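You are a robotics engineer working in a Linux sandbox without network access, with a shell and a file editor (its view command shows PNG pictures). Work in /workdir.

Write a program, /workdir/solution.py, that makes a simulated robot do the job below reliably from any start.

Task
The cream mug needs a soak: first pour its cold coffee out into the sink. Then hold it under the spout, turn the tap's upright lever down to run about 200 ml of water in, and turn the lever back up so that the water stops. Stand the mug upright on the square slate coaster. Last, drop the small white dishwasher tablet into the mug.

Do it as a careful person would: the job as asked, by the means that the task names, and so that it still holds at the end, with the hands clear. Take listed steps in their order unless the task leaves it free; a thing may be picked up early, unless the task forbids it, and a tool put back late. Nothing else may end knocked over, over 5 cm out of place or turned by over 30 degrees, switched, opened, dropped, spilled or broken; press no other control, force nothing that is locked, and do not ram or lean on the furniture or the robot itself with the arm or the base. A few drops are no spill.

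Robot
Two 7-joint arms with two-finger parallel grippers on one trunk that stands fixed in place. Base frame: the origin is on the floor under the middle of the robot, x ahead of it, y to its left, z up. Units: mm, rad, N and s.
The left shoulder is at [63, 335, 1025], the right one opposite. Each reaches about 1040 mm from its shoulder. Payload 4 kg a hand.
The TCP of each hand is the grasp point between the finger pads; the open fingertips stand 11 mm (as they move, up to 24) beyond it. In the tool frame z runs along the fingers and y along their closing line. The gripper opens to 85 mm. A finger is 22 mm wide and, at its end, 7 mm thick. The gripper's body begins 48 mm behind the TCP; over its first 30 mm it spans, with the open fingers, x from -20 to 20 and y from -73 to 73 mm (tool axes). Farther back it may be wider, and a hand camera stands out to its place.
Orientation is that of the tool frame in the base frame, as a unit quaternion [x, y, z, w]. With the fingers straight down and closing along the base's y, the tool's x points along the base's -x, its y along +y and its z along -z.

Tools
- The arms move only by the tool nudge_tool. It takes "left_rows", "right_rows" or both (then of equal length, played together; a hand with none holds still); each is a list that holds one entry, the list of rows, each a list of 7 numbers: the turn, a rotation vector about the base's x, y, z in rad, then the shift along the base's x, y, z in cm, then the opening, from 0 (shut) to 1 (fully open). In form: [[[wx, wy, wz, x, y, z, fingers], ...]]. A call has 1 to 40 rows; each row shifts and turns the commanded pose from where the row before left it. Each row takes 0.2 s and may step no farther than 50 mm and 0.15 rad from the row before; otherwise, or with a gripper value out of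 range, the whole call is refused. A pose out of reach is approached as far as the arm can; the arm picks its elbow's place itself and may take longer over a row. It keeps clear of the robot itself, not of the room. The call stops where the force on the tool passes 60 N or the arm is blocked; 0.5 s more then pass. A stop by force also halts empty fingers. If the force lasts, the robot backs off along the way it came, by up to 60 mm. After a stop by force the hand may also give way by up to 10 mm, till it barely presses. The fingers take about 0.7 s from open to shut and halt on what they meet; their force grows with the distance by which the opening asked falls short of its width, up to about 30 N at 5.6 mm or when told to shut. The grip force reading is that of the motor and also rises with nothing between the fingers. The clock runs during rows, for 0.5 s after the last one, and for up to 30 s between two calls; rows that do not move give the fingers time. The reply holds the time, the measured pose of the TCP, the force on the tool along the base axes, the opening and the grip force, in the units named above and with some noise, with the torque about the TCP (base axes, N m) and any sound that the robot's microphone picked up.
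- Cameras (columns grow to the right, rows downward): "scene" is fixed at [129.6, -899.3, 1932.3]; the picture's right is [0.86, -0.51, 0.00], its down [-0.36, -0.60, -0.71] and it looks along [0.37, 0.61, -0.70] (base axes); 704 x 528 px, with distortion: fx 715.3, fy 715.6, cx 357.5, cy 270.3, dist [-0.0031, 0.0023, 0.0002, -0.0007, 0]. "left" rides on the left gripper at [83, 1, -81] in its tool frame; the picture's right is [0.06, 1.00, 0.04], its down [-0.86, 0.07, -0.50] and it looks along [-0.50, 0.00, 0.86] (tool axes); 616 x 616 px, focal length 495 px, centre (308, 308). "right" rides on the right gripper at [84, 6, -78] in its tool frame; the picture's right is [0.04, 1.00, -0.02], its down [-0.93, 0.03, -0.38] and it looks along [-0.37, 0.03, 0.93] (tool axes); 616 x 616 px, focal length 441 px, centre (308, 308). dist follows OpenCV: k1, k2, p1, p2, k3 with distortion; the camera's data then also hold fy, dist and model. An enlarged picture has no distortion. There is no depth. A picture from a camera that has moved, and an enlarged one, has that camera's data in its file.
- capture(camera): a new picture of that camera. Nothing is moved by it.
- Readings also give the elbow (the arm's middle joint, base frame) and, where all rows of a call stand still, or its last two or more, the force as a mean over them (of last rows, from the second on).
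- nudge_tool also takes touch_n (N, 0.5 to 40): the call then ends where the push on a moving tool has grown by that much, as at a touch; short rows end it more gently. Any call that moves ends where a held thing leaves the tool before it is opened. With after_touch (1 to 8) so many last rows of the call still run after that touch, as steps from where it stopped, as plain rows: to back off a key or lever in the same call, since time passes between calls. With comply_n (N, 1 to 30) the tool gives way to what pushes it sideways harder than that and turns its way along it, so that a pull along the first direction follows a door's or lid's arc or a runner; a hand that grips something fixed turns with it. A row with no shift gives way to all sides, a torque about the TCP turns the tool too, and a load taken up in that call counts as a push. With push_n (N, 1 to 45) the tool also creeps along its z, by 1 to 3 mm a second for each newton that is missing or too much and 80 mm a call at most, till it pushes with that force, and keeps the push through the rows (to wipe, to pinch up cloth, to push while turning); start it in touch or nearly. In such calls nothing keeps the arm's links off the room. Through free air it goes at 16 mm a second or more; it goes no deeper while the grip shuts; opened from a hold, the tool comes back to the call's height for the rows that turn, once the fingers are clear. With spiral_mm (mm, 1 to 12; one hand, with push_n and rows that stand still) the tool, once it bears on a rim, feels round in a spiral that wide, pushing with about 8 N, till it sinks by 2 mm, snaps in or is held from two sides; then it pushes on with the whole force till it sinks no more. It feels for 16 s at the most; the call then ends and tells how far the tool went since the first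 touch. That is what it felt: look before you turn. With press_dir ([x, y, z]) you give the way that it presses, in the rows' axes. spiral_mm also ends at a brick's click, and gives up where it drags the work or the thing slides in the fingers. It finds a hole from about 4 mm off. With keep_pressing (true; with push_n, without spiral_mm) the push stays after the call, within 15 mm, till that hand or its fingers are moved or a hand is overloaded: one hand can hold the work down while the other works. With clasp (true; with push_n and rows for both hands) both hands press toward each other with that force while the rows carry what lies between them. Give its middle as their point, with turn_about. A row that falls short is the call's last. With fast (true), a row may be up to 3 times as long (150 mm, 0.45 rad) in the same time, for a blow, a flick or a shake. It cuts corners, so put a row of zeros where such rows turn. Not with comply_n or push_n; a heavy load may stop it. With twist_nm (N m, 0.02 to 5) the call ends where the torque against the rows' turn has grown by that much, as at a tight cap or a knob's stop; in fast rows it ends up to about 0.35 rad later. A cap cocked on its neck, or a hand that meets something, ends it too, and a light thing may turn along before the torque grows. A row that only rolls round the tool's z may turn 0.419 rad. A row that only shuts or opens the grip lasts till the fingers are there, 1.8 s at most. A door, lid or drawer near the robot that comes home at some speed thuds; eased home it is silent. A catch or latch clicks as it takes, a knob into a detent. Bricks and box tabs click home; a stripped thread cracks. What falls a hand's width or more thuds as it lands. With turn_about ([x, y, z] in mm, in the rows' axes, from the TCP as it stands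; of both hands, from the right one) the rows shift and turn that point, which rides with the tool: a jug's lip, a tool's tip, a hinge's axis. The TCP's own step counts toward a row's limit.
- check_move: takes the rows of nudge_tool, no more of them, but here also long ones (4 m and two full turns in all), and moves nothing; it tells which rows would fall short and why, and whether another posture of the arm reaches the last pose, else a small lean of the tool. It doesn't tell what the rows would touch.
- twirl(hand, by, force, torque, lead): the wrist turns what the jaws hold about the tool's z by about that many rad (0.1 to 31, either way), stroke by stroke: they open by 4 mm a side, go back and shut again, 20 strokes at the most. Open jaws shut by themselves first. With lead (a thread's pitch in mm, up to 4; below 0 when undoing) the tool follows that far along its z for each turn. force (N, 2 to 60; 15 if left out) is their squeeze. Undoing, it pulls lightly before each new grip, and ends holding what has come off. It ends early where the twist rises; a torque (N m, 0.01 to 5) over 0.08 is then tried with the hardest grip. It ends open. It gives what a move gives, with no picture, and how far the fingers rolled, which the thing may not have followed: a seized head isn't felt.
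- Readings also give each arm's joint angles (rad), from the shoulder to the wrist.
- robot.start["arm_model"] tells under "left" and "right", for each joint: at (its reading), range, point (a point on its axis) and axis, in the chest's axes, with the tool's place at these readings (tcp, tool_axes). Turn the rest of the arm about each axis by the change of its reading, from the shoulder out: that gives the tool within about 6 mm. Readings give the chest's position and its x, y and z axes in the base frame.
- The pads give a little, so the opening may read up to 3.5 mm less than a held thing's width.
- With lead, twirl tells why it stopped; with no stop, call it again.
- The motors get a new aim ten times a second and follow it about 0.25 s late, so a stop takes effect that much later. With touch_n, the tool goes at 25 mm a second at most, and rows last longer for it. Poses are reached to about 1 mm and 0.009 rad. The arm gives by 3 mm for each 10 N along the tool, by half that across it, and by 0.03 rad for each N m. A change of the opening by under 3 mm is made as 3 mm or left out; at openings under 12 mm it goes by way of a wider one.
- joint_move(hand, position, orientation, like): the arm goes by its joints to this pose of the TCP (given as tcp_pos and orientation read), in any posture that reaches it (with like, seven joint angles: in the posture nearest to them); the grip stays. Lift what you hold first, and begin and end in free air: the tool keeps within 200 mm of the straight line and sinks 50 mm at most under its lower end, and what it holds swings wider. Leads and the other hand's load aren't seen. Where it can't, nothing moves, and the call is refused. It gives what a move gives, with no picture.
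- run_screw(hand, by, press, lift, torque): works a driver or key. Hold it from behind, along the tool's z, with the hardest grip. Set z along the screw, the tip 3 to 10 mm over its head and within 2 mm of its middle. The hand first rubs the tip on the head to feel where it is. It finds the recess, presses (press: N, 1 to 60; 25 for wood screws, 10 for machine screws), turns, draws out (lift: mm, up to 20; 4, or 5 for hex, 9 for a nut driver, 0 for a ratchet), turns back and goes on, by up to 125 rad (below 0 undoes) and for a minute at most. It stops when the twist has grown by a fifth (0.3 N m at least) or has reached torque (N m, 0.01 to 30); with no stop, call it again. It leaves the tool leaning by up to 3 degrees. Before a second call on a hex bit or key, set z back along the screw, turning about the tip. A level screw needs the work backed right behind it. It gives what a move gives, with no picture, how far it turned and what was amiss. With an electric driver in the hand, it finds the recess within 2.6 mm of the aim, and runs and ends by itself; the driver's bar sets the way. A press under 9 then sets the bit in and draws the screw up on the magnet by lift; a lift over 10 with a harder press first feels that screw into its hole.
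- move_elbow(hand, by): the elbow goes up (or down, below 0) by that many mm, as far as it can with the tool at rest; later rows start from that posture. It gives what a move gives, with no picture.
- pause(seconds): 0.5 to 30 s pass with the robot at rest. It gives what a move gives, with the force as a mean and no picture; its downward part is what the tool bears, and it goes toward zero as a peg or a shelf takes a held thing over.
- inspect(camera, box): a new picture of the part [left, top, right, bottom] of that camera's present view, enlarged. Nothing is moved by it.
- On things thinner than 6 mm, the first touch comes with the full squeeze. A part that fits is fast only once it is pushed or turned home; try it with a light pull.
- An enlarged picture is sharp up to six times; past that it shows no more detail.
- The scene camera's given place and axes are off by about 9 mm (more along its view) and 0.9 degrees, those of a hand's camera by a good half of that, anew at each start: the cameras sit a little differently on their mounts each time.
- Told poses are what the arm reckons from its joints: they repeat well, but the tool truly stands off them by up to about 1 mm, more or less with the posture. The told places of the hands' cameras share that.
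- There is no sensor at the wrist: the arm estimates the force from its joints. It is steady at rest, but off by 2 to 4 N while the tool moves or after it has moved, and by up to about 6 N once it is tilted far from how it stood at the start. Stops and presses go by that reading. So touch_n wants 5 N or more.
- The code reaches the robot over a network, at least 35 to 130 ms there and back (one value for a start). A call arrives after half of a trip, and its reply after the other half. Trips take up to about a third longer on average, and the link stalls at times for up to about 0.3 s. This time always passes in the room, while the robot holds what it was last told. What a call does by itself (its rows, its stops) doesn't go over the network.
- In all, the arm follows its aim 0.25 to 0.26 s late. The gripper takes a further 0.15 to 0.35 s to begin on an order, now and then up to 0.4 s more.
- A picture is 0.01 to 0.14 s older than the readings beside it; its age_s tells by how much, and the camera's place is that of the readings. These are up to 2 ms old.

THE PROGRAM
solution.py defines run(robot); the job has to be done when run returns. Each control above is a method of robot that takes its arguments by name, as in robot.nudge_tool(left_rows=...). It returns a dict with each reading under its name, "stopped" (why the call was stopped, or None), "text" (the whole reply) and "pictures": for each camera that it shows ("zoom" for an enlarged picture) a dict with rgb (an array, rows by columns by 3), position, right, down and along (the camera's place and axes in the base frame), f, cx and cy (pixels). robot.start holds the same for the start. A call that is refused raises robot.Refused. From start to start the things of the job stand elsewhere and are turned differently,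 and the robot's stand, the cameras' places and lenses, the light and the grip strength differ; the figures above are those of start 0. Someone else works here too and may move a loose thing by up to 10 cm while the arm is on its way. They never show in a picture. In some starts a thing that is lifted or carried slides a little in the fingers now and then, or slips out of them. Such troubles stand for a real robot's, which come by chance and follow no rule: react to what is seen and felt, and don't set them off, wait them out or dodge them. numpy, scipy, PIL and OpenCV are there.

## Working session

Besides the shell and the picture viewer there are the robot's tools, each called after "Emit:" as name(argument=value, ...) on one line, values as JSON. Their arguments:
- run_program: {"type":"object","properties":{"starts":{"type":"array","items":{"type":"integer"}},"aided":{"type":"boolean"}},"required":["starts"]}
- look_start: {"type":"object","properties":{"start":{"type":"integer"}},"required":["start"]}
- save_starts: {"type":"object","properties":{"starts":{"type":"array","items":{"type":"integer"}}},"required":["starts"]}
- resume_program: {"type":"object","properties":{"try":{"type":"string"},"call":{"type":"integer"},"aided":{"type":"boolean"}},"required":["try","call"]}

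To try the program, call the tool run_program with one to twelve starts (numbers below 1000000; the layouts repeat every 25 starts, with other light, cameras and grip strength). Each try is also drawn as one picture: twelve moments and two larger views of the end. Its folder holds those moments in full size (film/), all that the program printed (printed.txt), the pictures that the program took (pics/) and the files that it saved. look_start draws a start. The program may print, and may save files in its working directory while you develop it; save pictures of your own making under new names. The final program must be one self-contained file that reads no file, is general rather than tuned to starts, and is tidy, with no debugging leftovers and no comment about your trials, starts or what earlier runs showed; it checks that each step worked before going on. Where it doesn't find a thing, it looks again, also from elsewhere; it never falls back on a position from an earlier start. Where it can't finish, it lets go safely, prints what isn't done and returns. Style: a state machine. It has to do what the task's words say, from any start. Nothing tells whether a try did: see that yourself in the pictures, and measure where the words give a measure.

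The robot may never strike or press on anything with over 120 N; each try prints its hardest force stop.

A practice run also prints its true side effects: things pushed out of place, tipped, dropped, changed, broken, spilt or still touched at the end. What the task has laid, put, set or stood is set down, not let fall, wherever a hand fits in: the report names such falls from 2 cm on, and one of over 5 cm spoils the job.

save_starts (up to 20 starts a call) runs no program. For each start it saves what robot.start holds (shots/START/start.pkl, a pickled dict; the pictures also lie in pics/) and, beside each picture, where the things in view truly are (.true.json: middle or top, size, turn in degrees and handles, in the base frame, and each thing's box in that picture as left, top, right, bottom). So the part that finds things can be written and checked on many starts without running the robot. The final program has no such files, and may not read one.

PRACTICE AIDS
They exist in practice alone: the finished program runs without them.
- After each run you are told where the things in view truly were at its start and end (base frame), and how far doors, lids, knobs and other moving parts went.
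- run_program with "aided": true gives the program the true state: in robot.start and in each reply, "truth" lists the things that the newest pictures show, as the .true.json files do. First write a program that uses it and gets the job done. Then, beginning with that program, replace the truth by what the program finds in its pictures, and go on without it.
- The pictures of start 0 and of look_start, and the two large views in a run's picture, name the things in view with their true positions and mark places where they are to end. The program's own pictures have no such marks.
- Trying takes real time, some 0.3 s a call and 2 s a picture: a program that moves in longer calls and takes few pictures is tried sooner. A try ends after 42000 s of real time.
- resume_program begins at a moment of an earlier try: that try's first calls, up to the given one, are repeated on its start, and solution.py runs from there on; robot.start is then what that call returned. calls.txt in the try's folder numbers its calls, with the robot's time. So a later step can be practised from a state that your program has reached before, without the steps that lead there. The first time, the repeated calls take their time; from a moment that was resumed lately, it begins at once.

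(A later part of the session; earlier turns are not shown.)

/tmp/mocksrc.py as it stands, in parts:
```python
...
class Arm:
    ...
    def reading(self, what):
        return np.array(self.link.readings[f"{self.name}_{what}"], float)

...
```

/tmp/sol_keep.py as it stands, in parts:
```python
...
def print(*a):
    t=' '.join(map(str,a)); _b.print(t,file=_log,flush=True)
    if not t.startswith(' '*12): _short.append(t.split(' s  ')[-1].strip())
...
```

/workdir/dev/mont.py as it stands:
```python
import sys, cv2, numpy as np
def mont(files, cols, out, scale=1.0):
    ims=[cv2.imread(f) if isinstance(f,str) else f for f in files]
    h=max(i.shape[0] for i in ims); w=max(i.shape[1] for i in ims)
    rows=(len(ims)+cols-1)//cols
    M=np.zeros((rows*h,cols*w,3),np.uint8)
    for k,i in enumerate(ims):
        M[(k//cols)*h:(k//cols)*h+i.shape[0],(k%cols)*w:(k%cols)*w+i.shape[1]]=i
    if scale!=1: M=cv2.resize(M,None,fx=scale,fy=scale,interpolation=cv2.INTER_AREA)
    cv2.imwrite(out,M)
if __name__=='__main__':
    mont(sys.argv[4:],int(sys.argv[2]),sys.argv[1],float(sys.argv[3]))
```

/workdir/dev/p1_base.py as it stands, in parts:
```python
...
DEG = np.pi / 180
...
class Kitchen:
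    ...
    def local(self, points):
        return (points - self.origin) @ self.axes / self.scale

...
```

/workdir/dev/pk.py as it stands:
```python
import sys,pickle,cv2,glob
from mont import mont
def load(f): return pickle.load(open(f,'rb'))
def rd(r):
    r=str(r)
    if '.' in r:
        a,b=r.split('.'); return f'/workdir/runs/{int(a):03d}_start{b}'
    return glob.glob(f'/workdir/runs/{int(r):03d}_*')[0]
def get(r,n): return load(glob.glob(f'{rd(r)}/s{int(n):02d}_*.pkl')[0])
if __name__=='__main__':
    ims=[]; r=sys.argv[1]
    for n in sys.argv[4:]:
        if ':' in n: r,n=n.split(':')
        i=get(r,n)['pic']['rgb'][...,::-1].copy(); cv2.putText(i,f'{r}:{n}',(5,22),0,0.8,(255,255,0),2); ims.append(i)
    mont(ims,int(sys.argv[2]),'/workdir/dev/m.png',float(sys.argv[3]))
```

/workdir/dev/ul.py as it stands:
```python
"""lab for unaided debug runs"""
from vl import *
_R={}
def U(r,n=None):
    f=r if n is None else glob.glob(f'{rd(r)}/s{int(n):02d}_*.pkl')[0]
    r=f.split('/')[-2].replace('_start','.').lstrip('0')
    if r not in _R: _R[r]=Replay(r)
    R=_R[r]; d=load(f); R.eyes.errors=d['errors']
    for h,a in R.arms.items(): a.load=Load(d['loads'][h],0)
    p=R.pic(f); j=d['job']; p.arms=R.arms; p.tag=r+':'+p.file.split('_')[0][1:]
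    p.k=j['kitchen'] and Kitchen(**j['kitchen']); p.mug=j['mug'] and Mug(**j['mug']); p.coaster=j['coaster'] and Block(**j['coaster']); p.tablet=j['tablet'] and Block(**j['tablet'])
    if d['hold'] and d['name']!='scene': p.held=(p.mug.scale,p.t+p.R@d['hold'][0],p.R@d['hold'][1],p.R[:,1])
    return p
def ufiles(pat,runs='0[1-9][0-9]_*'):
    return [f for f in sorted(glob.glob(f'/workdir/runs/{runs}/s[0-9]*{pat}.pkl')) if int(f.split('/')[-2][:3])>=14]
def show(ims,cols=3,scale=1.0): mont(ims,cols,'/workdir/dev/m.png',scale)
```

Emit:
run_program(starts=[172,154,156,157,158,159,160])

```text
start 172: the program ran to its end; ended at 440 s after 193 calls; force stops 0; side effects: none; picture: runs/037_start172/film.png
truly, at the start (base frame, mm): mug middle [574.0, -516.0, 933.0], turned -173.0 degrees; sink bowl middle [745.0, 26.0, 733.0], turned -89.0 degrees; slate coaster middle [896.0, -330.0, 889.0], turned -127.0 degrees; dishwasher tablet middle [563.0, -292.0, 894.0], turned -48.0 degrees
truly, at the end (base frame, mm): mug middle [911.0, -339.0, 938.0], turned -36.0 degrees; sink bowl middle [745.0, 26.0, 733.0], turned -89.0 degrees; slate coaster middle [896.0, -330.0, 889.0], turned -127.0 degrees; dishwasher tablet tray middle [535.0, -745.0, 896.0], turned -80.0 degrees
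truly, parts that move: tap spout turns from 0 (shut) to 60 (open) degrees: 0 at the start, 0 to 0 on the way, 0 at the end; kettle lid turns from 0 (shut) to 82 (open) degrees: -0 at the start, -0 to -0 on the way, -0 at the end; kettle switch turns from 0 (shut) to 14 (open) degrees: -0 at the start, -0 to -0 on the way, -0 at the end; tap lever turns from 0 (shut) to 40 (open) degrees: 0 at the start, 0 to 14.4 on the way, 0 at the end; toaster lever slides from 0 (shut) to 74 (open) mm: -0 at the start, -0 to -0 on the way, -0 at the end; toaster browning dial turns from 0 (shut) to 250 (open) degrees: 100 at the start, 100 to 100 on the way, 100 at the end
439s SURVEY; PICK_MUG; CARRY_MUG; SET_DOWN; PICK_MUG; CARRY_MUG; POUR; CARRY_MUG; FILL; the mug holds 0 ml; the mug holds 196 ml; CARRY_MUG; SET_DOWN; PICK_MUG; CARRY_MUG; SET_DOWN; CHECK_MUG; PICK_TABLET; the fingers shut to 0 mm, which is not the tablet's width; RECOVER; CHECK_MUG; PICK_TABLET; the tablet is not where it was seen before; PICK_TABLET; DROP_TABLET; CHECK_MUG; The job is done.

start 154: the program ran to its end; ended at 439 s after 179 calls; force stops 0; side effects: none; picture: runs/037_start154/film.png
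truly, at the start (base frame, mm): mug middle [657.0, -414.0, 928.0], turned 78.0 degrees; sink bowl middle [771.0, 90.0, 727.0], turned -88.0 degrees; slate coaster middle [861.0, -225.0, 885.0], turned 139.0 degrees; dishwasher tablet middle [731.0, -413.0, 889.0], turned -106.0 degrees
truly, at the end (base frame, mm): mug middle [878.0, -222.0, 934.0], turned 9.0 degrees; sink bowl middle [771.0, 90.0, 727.0], turned -88.0 degrees; slate coaster middle [861.0, -225.0, 885.0], turned 139.0 degrees; dishwasher tablet middle [860.0, -223.0, 902.0], turned -78.0 degrees; dishwasher tablet tray middle [562.0, -692.0, 891.0], turned -86.0 degrees
truly, parts that move: soap pump slides from 0 (shut) to 14 (open) mm: -0 at the start, -0 to -0 on the way, -0 at the end; tap spout turns from 0 (shut) to 60 (open) degrees: 0 at the start, 0 to 0 on the way, -0 at the end; kettle switch turns from 0 (shut) to 14 (open) degrees: -0 at the start, -0 to -0 on the way, -0 at the end; tap lever turns from 0 (shut) to 40 (open) degrees: 0 at the start, 0 to 13.7 on the way, 0 at the end
439s SURVEY; PICK_MUG; CARRY_MUG; POUR; CARRY_MUG; SET_DOWN; PICK_MUG; CARRY_MUG; FILL; the mug holds 0 ml; the mug holds 188 ml; CARRY_MUG; SET_DOWN; PICK_MUG; CARRY_MUG; SET_DOWN; CHECK_MUG; PICK_TABLET; DROP_TABLET; CHECK_MUG; The job is done.

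start 156: the program ran to its end; ended at 342 s after 166 calls; force stops 0; side effects: none; picture: runs/037_start156/film.png
truly, at the start (base frame, mm): mug middle [682.0, 82.0, 966.0], turned -161.0 degrees; sink bowl middle [554.0, 558.0, 757.0], turned -47.0 degrees; slate coaster middle [827.0, 285.0, 920.0], turned -61.0 degrees; dishwasher tablet middle [831.0, 65.0, 926.0], turned 96.0 degrees; tap spout middle [670.0, 665.0, 1194.0], turned to 0.0 degrees (shut 0.0, open 60.0)
truly, at the end (base frame, mm): mug middle [810.0, 279.0, 972.0], turned -155.0 degrees; sink bowl middle [554.0, 558.0, 757.0], turned -47.0 degrees; slate coaster middle [827.0, 285.0, 920.0], turned -61.0 degrees; soap pump middle [341.0, 946.0, 1104.0], slid to -0.0 (shut 0.0, open 14.0)
truly, parts that move: tap spout turns from 0 (shut) to 60 (open) degrees: 0 at the start, 0 to 0 on the way, 0 at the end; soap pump slides from 0 (shut) to 14 (open) mm: -0 at the start, -0 to -0 on the way, -0 at the end; tap lever turns from 0 (shut) to 40 (open) degrees: 0 at the start, 0 to 14.4 on the way, 0 at the end; kettle lid turns from 0 (shut) to 82 (open) degrees: -0 at the start, -0 to -0 on the way, -0 at the end; toaster cancel button slides from 0 (shut) to 2 (open) mm: -0 at the start, -0 to -0 on the way, -0 at the end; toaster browning dial turns from 0 (shut) to 250 (open) degrees: 100 at the start, 100 to 100 on the way, 100 at the end; kettle switch turns from 0 (shut) to 14 (open) degrees: -0 at the start, -0 to -0 on the way, -0 at the end
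342s SURVEY; PICK_MUG; CARRY_MUG; POUR; CARRY_MUG; SET_DOWN; FILL_STANDING; the hands can't reach spout and lever at once, so the mug stands under the spout; the mug holds 127 ml; FILL_STANDING; the hands can't reach spout and lever at once, so the mug stands under the spout; the mug holds 203 ml; PICK_MUG; CARRY_MUG; SET_DOWN; CHECK_MUG; PICK_TABLET; DROP_TABLET; CHECK_MUG; The job is done.

start 157: the program ran to its end; ended at 320 s after 151 calls; force stops 0; side effects: mug broken; mug was dropped, not set down; picture: runs/037_start157/film.png
truly, at the start (base frame, mm): mug middle [956.0, -59.0, 978.0], turned -84.0 degrees; sink bowl middle [610.0, 468.0, 767.0], turned -43.0 degrees; slate coaster middle [876.0, 304.0, 933.0], turned -128.0 degrees; dishwasher tablet middle [774.0, 216.0, 938.0], turned -165.0 degrees
truly, at the end (base frame, mm): mug middle [77803.0, -70126.0, -59974.0], turned -115.0 degrees; sink bowl middle [610.0, 468.0, 767.0], turned -43.0 degrees; slate coaster middle [876.0, 304.0, 933.0], turned -128.0 degrees; dishwasher tablet middle [774.0, 216.0, 938.0], turned -165.0 degrees; soap pump middle [328.0, 821.0, 1118.0], slid to -0.0 (shut 0.0, open 14.0); soap bottle middle [345.0, 828.0, 1013.0], turned -68.0 degrees; saucepan lid middle [-90.0, 1054.0, 1048.0], turned -43.0 degrees; saucepan middle [-27.0, 995.0, 980.0], turned -43.0 degrees
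truly, parts that move: soap pump slides from 0 (shut) to 14 (open) mm: -0 at the start, -0 to -0 on the way, -0 at the end; tap spout turns from 0 (shut) to 60 (open) degrees: 0 at the start, 0 to 0 on the way, 0 at the end; kettle switch turns from 0 (shut) to 14 (open) degrees: -0 at the start, -0 to -0 on the way, -0 at the end; tap lever turns from 0 (shut) to 40 (open) degrees: 0 at the start, 0 to 0 on the way, 0 at the end; dishwasher program dial turns from 0 (shut) to 240 (open) degrees: 0 at the start, 0 to 0 on the way, 0 at the end
320s SURVEY; PICK_MUG; CARRY_MUG; POUR; CARRY_MUG; SET_DOWN; PICK_MUG; the mug is not to be seen; RECOVER; the mug is not to be seen; RECOVER; the mug is not to be seen; RECOVER; the mug is not to be seen; Not done: running the water in; standing the mug on the coaster; dropping the tablet in

start 158: the program ran to its end; ended at 445 s after 200 calls; force stops 0; side effects: none; picture: runs/037_start158/film.png
truly, at the start (base frame, mm): mug middle [639.0, -170.0, 942.0], turned 151.0 degrees; sink bowl middle [762.0, 104.0, 740.0], turned -83.0 degrees; slate coaster middle [682.0, -430.0, 898.0], turned 98.0 degrees; dishwasher tablet middle [590.0, -310.0, 903.0], turned 135.0 degrees
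truly, at the end (base frame, mm): mug middle [691.0, -445.0, 948.0], turned -56.0 degrees; sink bowl middle [762.0, 104.0, 740.0], turned -83.0 degrees; slate coaster middle [681.0, -430.0, 898.0], turned 98.0 degrees
truly, parts that move: tap spout turns from 0 (shut) to 60 (open) degrees: 0 at the start, 0 to 0 on the way, -0 at the end; tap lever turns from 0 (shut) to 40 (open) degrees: 0 at the start, 0 to 14.8 on the way, 0 at the end
445s SURVEY; PICK_MUG; CARRY_MUG; SET_DOWN; PICK_MUG; the mug slid in the fingers; PICK_MUG; CARRY_MUG; POUR; CARRY_MUG; FILL; the mug holds 0 ml; the mug holds 196 ml; CARRY_MUG; SET_DOWN; PICK_MUG; CARRY_MUG; SET_DOWN; CHECK_MUG; PICK_TABLET; the fingers shut to 0 mm, which is not the tablet's width; RECOVER; CHECK_MUG; PICK_TABLET; the tablet is not where it was seen before; PICK_TABLET; DROP_TABLET; CHECK_MUG; The job is done.

start 159: the program ran to its end; ended at 352 s after 166 calls; force stops 0; side effects: none; picture: runs/037_start159/film.png
truly, at the start (base frame, mm): mug middle [682.0, 22.0, 972.0], turned -33.0 degrees; sink bowl middle [555.0, 571.0, 763.0], turned -47.0 degrees; slate coaster middle [775.0, 186.0, 927.0], turned -166.0 degrees; dishwasher tablet middle [885.0, -60.0, 932.0], turned -163.0 degrees
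truly, at the end (base frame, mm): mug middle [794.0, 185.0, 978.0], turned -3.0 degrees; sink bowl middle [555.0, 571.0, 763.0], turned -47.0 degrees; slate coaster middle [775.0, 186.0, 927.0], turned -166.0 degrees; soap pump middle [340.0, 959.0, 1110.0], slid to -0.0 (shut 0.0, open 14.0)
truly, parts that move: soap pump slides from 0 (shut) to 14 (open) mm: -0 at the start, -0 to -0 on the way, -0 at the end; tap spout turns from 0 (shut) to 60 (open) degrees: 0 at the start, 0 to 0 on the way, -0 at the end; kettle switch turns from 0 (shut) to 14 (open) degrees: -0 at the start, -0 to -0 on the way, -0 at the end; kettle lid turns from 0 (shut) to 82 (open) degrees: -0 at the start, -0 to -0 on the way, -0 at the end; dishwasher power button slides from 0 (shut) to 2 (open) mm: -0 at the start, -0 to -0 on the way, -0 at the end; dishwasher program dial turns from 0 (shut) to 240 (open) degrees: 0 at the start, 0 to 0 on the way, 0 at the end; tap lever turns from 0 (shut) to 40 (open) degrees: 0 at the start, 0 to 14.1 on the way, 0 at the end
352s SURVEY; PICK_MUG; CARRY_MUG; POUR; CARRY_MUG; SET_DOWN; FILL_STANDING; the hands can't reach spout and lever at once, so the mug stands under the spout; the mug holds 142 ml; FILL_STANDING; the hands can't reach spout and lever at once, so the mug stands under the spout; the mug holds 203 ml; PICK_MUG; CARRY_MUG; SET_DOWN; CHECK_MUG; PICK_TABLET; DROP_TABLET; CHECK_MUG; The job is done.

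start 160: the program ran to its end; ended at 413 s after 176 calls; force stops 0; side effects: none; picture: runs/037_start160/film.png
truly, at the start (base frame, mm): mug middle [658.0, -394.0, 973.0], turned -150.0 degrees; sink bowl middle [750.0, 2.0, 763.0], turned -92.0 degrees; slate coaster middle [853.0, -361.0, 928.0], turned -89.0 degrees; dishwasher tablet middle [443.0, -363.0, 933.0], turned -54.0 degrees
truly, at the end (base frame, mm): mug middle [869.0, -369.0, 979.0], turned -28.0 degrees; sink bowl middle [750.0, 2.0, 763.0], turned -92.0 degrees; slate coaster middle [853.0, -361.0, 928.0], turned -89.0 degrees; dishwasher tablet tray middle [489.0, -795.0, 935.0], turned -93.0 degrees
truly, parts that move: soap pump slides from 0 (shut) to 14 (open) mm: -0 at the start, -0 to -0 on the way, -0 at the end; tap spout turns from 0 (shut) to 60 (open) degrees: 0 at the start, 0 to 0 on the way, -0 at the end; tap lever turns from 0 (shut) to 40 (open) degrees: 0 at the start, 0 to 14.8 on the way, 0 at the end; kettle lid turns from 0 (shut) to 82 (open) degrees: -0 at the start, -0 to -0 on the way, -0 at the end
413s SURVEY; PICK_MUG; CARRY_MUG; POUR; CARRY_MUG; SET_DOWN; PICK_MUG; CARRY_MUG; FILL; the mug holds 0 ml; the mug holds 202 ml; CARRY_MUG; SET_DOWN; PICK_MUG; CARRY_MUG; SET_DOWN; CHECK_MUG; PICK_TABLET; DROP_TABLET; CHECK_MUG; The job is done.
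```

```bash
cd /workdir/runs/037_start157 && cut -c1-220 log.txt | sed -n 18,90p; sed -n 40,75p calls.txt | tr '\n' ';'
```

```text
            to a viewpoint: right #0/20 at [-314. -338.  311.] az 0 pitch 50 err 1.7 q [ 0.2  0.5 -0.4  0.9 -0.1  1.2  0.4]
               . snap 10 right survey-scan-look_at
            to a viewpoint: right #0/20 at [-264. -466.  307.] az -26 pitch 40 err 1.5 q [ 0.3  0.6 -0.1  0.8  0.1  0.9 -0. ]
               . snap 11 right survey-scan-look_at
               . mug False [(92, 0.87, array([-133., -582.,    1.])), (1, 0.46, array([ 85., 436.,  -0.]))]
               . tablet False [(58, 0.76, array([ -70., -284.,   16.])), (23, 0.54, array([ 159., -555.,   26.])), (12, 0.48, array([ -72., -290.,   26.])), (8, 0.56, array([ -75., -286.,   36.]))]
               . coaster False [(49, 1.0, array([  61., -299.,    6.])), (1, 0.35, array([ 124., -786.,    6.])), (0, 0.09, array([ 137., -795.,    6.]))]
  64.7 s  PICK_MUG
            to the mug: right #0/2 at [-250. -494.  127.] az -37 pitch 10 err 0.3 q [ 0.6  0.7  0.3  1.7 -0.3 -0.6  0. ]
               . snap 12 right pick_mug-see_mug
               . mug True [(29, 0.84, array([-133., -582.,    1.])), (-19, 0.2, array([-110., -607.,   -0.]))]
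               . snap 13 right pick_mug-see_mug
               . mug True [(26, 0.84, array([-133., -582.,   -0.])), (-10, 0.28, array([-169., -570.,    0.]))]
               . snap 14 right pick_mug-watch_hold
               . inside 0.9 0.91 [-1.2  0.1  0.2] [-0.5  0.3] 90 1.0
               . snap 15 right pick_mug-watch_hold
               . inside 0.9 0.91 [-0.1  0.2  0. ] [0.2 0.1] 90 1.01
               . snap 16 right pick_mug-watch_hold
               . inside 0.9 0.91 [ 0.3 -0.3 -0.1] [-0.1 -0.1] 90 1.0
 113.0 s  CARRY_MUG
               . snap 17 right carry_mug-watch_hold
               . inside 0.9 0.9 [-0.1  0.   0.1] [-0.   0.1] 84 1.01
 113.0 s  POUR
            over the bowl: right #0/40 at [-89.  11.  86.] az 10 pitch 10 err 1.6 q [ 1.   0.9 -0.   1.4 -0.  -0.5  0.1]
               . snap 18 right pour-watch_hold
               . inside 0.88 0.89 [ 0.7  0.1 -1.7] [0.2 0.2] 90 1.02
               . snap 19 right pour-watch_hold
               . inside 0.87 0.5 [-0.7 -0.5 -0.1] [-0.1  0. ] 0 -0.09
 143.4 s  CARRY_MUG
               . snap 20 right carry_mug-watch_hold
               . inside 0.86 0.48 [ 0.1 -0.1  0.2] [0.1 0. ] 0 -0.1
 143.4 s  SET_DOWN
               . snap 21 scene set_down-notice_moves
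               . coaster True [(14, 0.97, array([  64., -296.,    6.])), (-3, 0.46, array([  21., -298.,    6.])), (-5, 0.4, array([  62., -256.,    6.]))]
               . tablet True [(17, 0.7, array([ -69., -283.,   16.])), (16, 0.68, array([ -70., -283.,   16.])), (6, 0.53, array([ -69., -288.,   36.])), (6, 0.52, array([ -68., -288.,   36.]))]
            to stand the mug down: right #0/25 at [-248. -271.  115.] az 3 pitch 10 err 1.5 q [ 0.4  0.6 -0.1  1.9  0.5 -0.8 -0.2]
               . snap 22 right set_down-stand_mug-watch_hold
               . inside 0.88 0.55 [ 0.4  0.5 -0.1] [-0.1  0. ] 0 -0.04
               . snap 23 right set_down-stand_mug-notice_moves
               . snap 24 scene set_down-stand_mug-notice_moves
               . coaster True [(16, 0.97, array([  64., -297.,    6.])), (-3, 0.45, array([  21., -299.,    6.])), (-6, 0.42, array([  62., -256.,    6.]))]
               . tablet True [(17, 0.69, array([ -69., -283.,   16.])), (16, 0.68, array([ -70., -284.,   16.])), (6, 0.51, array([ -68., -288.,   36.])), (6, 0.51, array([ -68., -288.,   36.]))]
            !! 161.9 nudge_tool stopped in row 11 (right hand): the force on the tool changed by as much as was asked; the commanded pose now lies on the row's line, as far along as the tool got
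               . snap 25 right set_down-see_mug
               . mug True [(-5, 0.37, array([-280., -277.,   -2.])), (-13, 0.27, array([-218., -279.,    2.]))]
               . mug False [(0, 0.2, array([-179.,  -90., -170.])), (-1, 0.44, array([-291., -274.,    1.]))]
 164.6 s  PICK_MUG
               . snap 26 scene pick_mug-locate
               . mug False [(1, 0.47, array([ 85., 436.,  -0.])), (1, 0.46, array([   6.,  -69., -170.]))]
            !! 181.8 nudge_tool heard: crash
            to a viewpoint: right #0/20 at [-217. -362.  308.] az 1 pitch 40 err 1.7 q [ 0.1  0.7 -0.8  0.7  0.4  1.   0.2]
               . snap 27 right pick_mug-locate-scan-look_at
            to a viewpoint: right #0/20 at [-312. -338.  310.] az 0 pitch 50 err 0.3 q [ 0.   0.6 -0.9  0.8  0.3  1.2  0.2]
               . snap 28 right pick_mug-locate-scan-look_at
            to a viewpoint: right #0/20 at [-266. -466.  308.] az -26 pitch 40 err 1.4 q [ 0.1  0.6 -0.6  0.8  0.5  0.9 -0.2]
               . snap 29 right pick_mug-locate-scan-look_at
               . snap 30 scene pick_mug-locate
               . mug False [(3, 0.23, array([ 152., -764.,    0.])), (3, 0.23, array([ 122., -786.,    0.]))]
            to a viewpoint: right #0/20 at [-113. -345.  203.] az -14 pitch 30 err 1.5 q [ 0.4  0.8 -0.5  0.9  0.7  0.5 -0.4]
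               . snap 31 right pick_mug-locate-scan-look_at
            to a viewpoint: right #0/20 at [-321. -562.  239.] az 2 pitch 40 err 1.8 q [-0.3  0.9 -1.2  0.7  0.4  1.1  0.6]
               . snap 32 right pick_mug-locate-scan-look_at
            to a viewpoint: right #0/20 at [-264. -224.  237.] az -26 pitch 40 err 1.9 q [ 0.6  0.4 -0.5  1.3  0.9  0.8 -1. ]
               . snap 33 right pick_mug-locate-scan-look_at
               . snap 34 scene pick_mug-locate
               . mug False [(6, 0.28, array([ 156., -760.,   -0.])), (4, 0.19, array([ 113., -803.,    0.]))]
            to a viewpoint: right #0/20 at [-179.  -24.  256.] az 8 pitch 40 err 1.2 q [ 0.6  0.7 -0.8  0.9  0.8  0.8 -0.4]
               . snap 35 right pick_mug-locate-scan-look_at
            to a viewpoint: right #0/20 at [-278.  194.  267.] az 47 pitch 30 err 0.7 q [ 0.6  0.8 -1.2  1.2  0.6  0.6  0.1]
               . snap 36 right pick_mug-locate-scan-look_at
               . snap 37 scene pick_mug-locate
               . mug False [(0, 0.0, array([-318., -900.,    0.])), (0, 0.0, array([-312., -900.,    0.]))]
          the mug is not to be seen
40 107.5 s nudge_tool;41 107.5 s capture;42 110.1 s nudge_tool;43 110.2 s capture;44 113.0 s nudge_tool;45 113.1 s capture;46 118.4 s move_elbow;47 120.2 s nudge_tool;48 128.7 s nudge_tool;49 128.8 s capture;50 136.2 s nudge_tool;51 139.2 s pause;52 143.4 s nudge_tool;53 143.4 s capture;54 144.2 s capture;55 145.0 s capture;56 153.3 s nudge_tool;57 153.4 s capture;58 154.2 s capture;59 154.3 s capture;60 156.6 s nudge_tool;61 159.1 s nudge_tool;62 161.9 s nudge_tool;63 162.9 s nudge_tool;64 164.6 s nudge_tool;65 164.7 s capture;66 169.4 s nudge_tool;67 177.2 s nudge_tool;68 177.2 s capture;69 181.8 s nudge_tool;70 181.9 s capture;71 184.2 s nudge_tool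;72 184.3 s capture;73 186.9 s nudge_tool;74 186.9 s capture;75 187.0 s capture;
```

View /workdir/runs/037_start157/film.png

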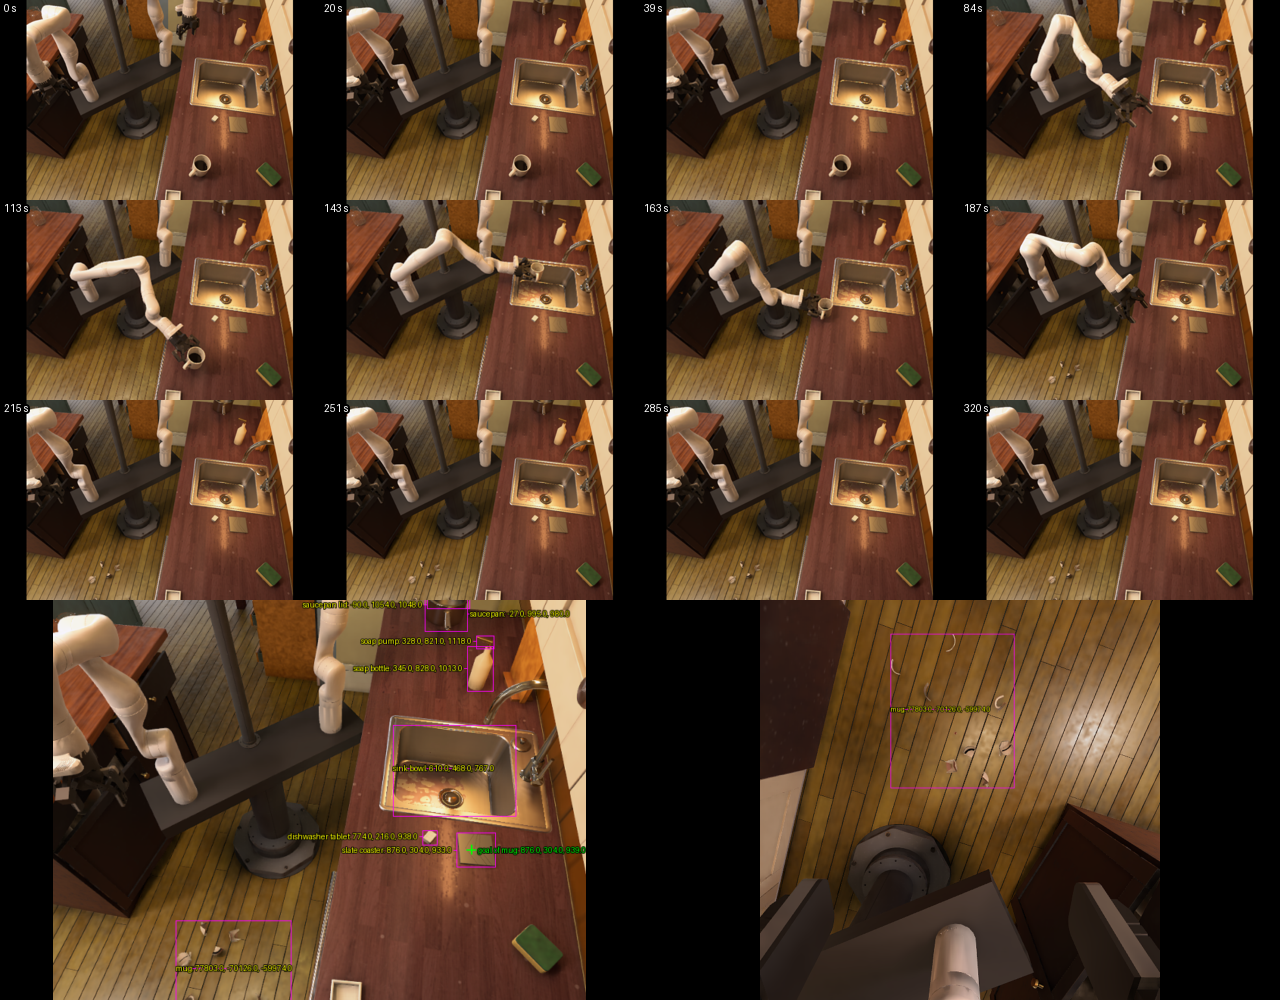

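```bash
cd /workdir/dev && python3 pk.py 37.157 3 0.9 13 14 23 24 25 26
```

```text
(no output)
```

View /workdir/dev/m.png

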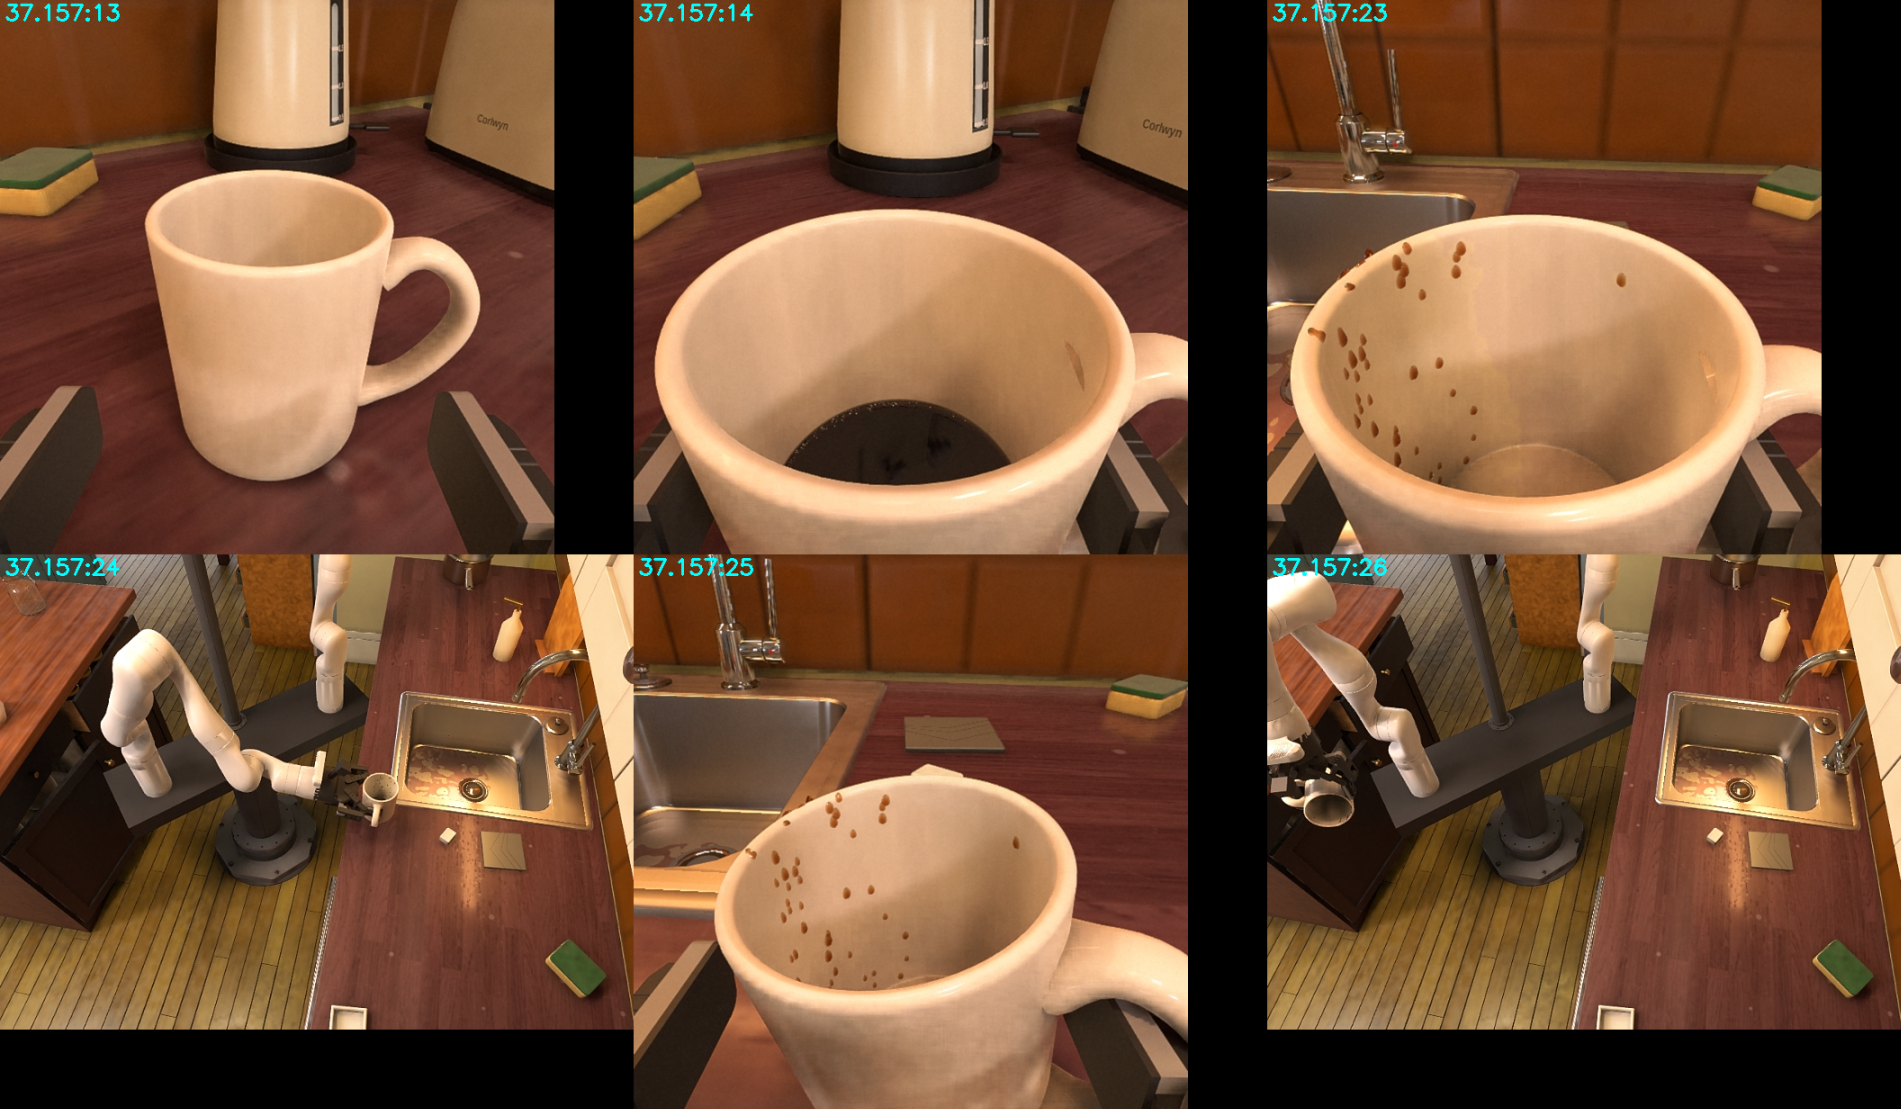

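```bash
cd /workdir/dev && grep -n "class Mug" -B1 -A42 p1_base.py; cat > t2.py <<'EOF'
from ul import *
for n in (14,23,25):
    p=U('37.157',n); a=p.arms['right']; print(n,p.k.local(a.tcp).round(1),(p.R[:,2]@p.k.axes).round(2),a.opening,a.reading('wrist_force'),a.reading('joint angles'), p.mug and p.k.local(p.mug.foot).round(1), p.mug and round((p.mug.handle-p.k.yaw)/DEG))
EOF
python3 t2.py; grep -h "to the mug" ../runs/0*_start1{07,32}/log.txt; grep -n "def mug_outline" -A25 p3_vision.py
```

```text
177-@dataclass
178:class Mug:
179-    foot: np.ndarray    # middle of its underside
180-    handle: float       # azimuth
181-    scale: float
182-
183-    RADIUS, BORE, HEIGHT, FLOOR = 39.0, 34.8, 95.0, 5.5
184-    LIP, BEAD = 38.15, 2.1      # the lip is a ring of this radius and half thickness
185-    HANDLE = ((44, 76), (56, 78), (67, 71), (72, 56), (67, 40), (56, 28), (45, 22))   # out from the axis, up
186-
187-    @property
188-    def rim(self):
189-        return self.foot + UP * self.HEIGHT * self.scale
190-
191-    @property
192-    def radius(self):
193-        return self.RADIUS * self.scale
194-
195-    def handle_points(self, azimuth):
196-        """The handle's middle line, from the foot, for any array of azimuths."""
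197-        out, up = self.scale * np.array(self.HANDLE, float).T
198-        return heading(np.asarray(azimuth))[..., None, :] * out[:, None] + UP * up[:, None]
199-
200-    def posts(self):
201-        return [(self.rim, self.radius), (self.rim + self.scale * (60 * heading(self.handle) - 10 * UP), 18.0)]
202-
203-
204-@dataclass
205-class Block:
206-    """A box that lies flat on the worktop."""
207-    top: np.ndarray     # middle of its upper face
208-    yaw: float          # azimuth of its first side
209-    size: np.ndarray
210-
211-    def posts(self):
212-        return [(self.top, norm(self.size[:2]) / 2)]
213-
214-
215-COASTER_SIZE = np.array([98.0, 98.0, 6.0])
216-TABLET_SIZE = np.array([26.0, 36.0, 16.0])
217-
218-
219-@dataclass
220-class Obstacles:
14 [-134.6 -579.5   55.4] [ 0.8 -0.6 -0.2] 80.3 [ 4.1  1.8 -0.6] [ 0.5  1.1  0.3  1.1 -0.4 -0.4  0. ] [-132.5 -582.     0. ] 229
23 [-248.1 -271.2  114.7] [ 1.   0.1 -0.2] 80.3 [ 1.7  2.8 -8.8] [ 0.4  0.6 -0.1  1.9  0.5 -0.8 -0.2] [-132.5 -582.     0. ] 229
25 [-316.6 -273.1   71.2] [ 1.   0.1 -0.2] 85.2 [ 3.7  2.7 -5.3] [ 0.3  0.7 -0.1  2.1  0.5 -1.1 -0.1] [-245.6 -270.     0. ] 269
            to the mug: right #0/2 at [-250. -492.  127.] az -37 pitch 10 err 0.8 q [ 1.1  1.   1.2  1.7  0.2 -0.6 -1.1]
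            to the mug: left #0/12 at [-261. -196.  217.] az -77 pitch 60 err 0.6 q [-2.1 -0.4 -2.   1.4 -0.6  1.2  0.7]
            to the mug: left #0/12 at [-261. -196.  217.] az -77 pitch 60 err 1.9 q [-2.1 -0.4 -2.   1.4 -0.7  1.2  0.7]
            to the mug: left #0/12 at [-36.  66.  35.] az -37 pitch 45 err 0.3 q [-1.2  0.4 -1.   2.3 -0.9 -0.2  1.2]
            to the mug: right #0/1 at [-232. -476.  128.] az -47 pitch 10 err 0.8 q [ 0.9  0.8  0.6  1.6 -0.8 -0.5  0.2]
            to the mug: left #0/12 at [-262. -255.  218.] az -77 pitch 60 err 1.2 q [-0.3  0.6 -1.2  1.2  0.6  1.2 -0.3]
            to the mug: left #0/12 at [-52.  33.  35.] az -17 pitch 45 err 0.7 q [-0.8  0.4 -0.9  2.2  1.7  0.7 -2. ]
404:def mug_outline(feet, scale, picture, count=40):
405-    """The bodies of mugs that stand on any array of places."""
406-    lip = lip_outline(feet + Mug.HEIGHT * scale * UP, np.eye(3), scale, picture, count)
407-    feet = feet[..., None, None, :]
408-    axis = feet + scale * path_strokes(np.outer((6, Mug.HEIGHT - 6), UP), count // 5)
409-    wall = np.concatenate([tube_strokes(axis, Mug.RADIUS * scale, picture),
410-                           feet + 4.5 * UP + Mug.RADIUS * scale * ring_strokes(count)], -3)
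411-    return np.concatenate([lip, hide(wall, behind_mug(wall, feet, scale, picture)[..., 0])], -3)
412-
413-
414-def mug_bodies(mug):
415-    ring = (mug.radius + 3) * heading(np.arange(16) * np.pi / 8)
416-    handle = mug.foot + mug.handle_points(mug.handle)[:, None] + 11 * np.vstack([np.eye(3), -np.eye(3)])
417-    return [np.vstack([mug.foot + ring, mug.rim + ring]), handle.reshape(-1, 3)]
418-
419-
420-def mug_tone(mug, picture):
421-    return median(picture.tone(mug.rim + 37 * mug.scale * heading(np.arange(24) * np.pi / 12)))
422-
423-
424-def find_handle(pictures, mug, trust):
425-    turns = np.arange(0, 360, 3) * DEG
426-    middles = mug.foot + path_strokes(mug.handle_points(turns), 4)
427-    scores = 0.005 * np.cos(turns - mug.handle) + trust * np.exp(-(wrap(turns - mug.handle) / (14 * DEG)) ** 2)
428-    for picture in pictures:
429-        sides = tube_strokes(middles, 6 * mug.scale, picture)
```

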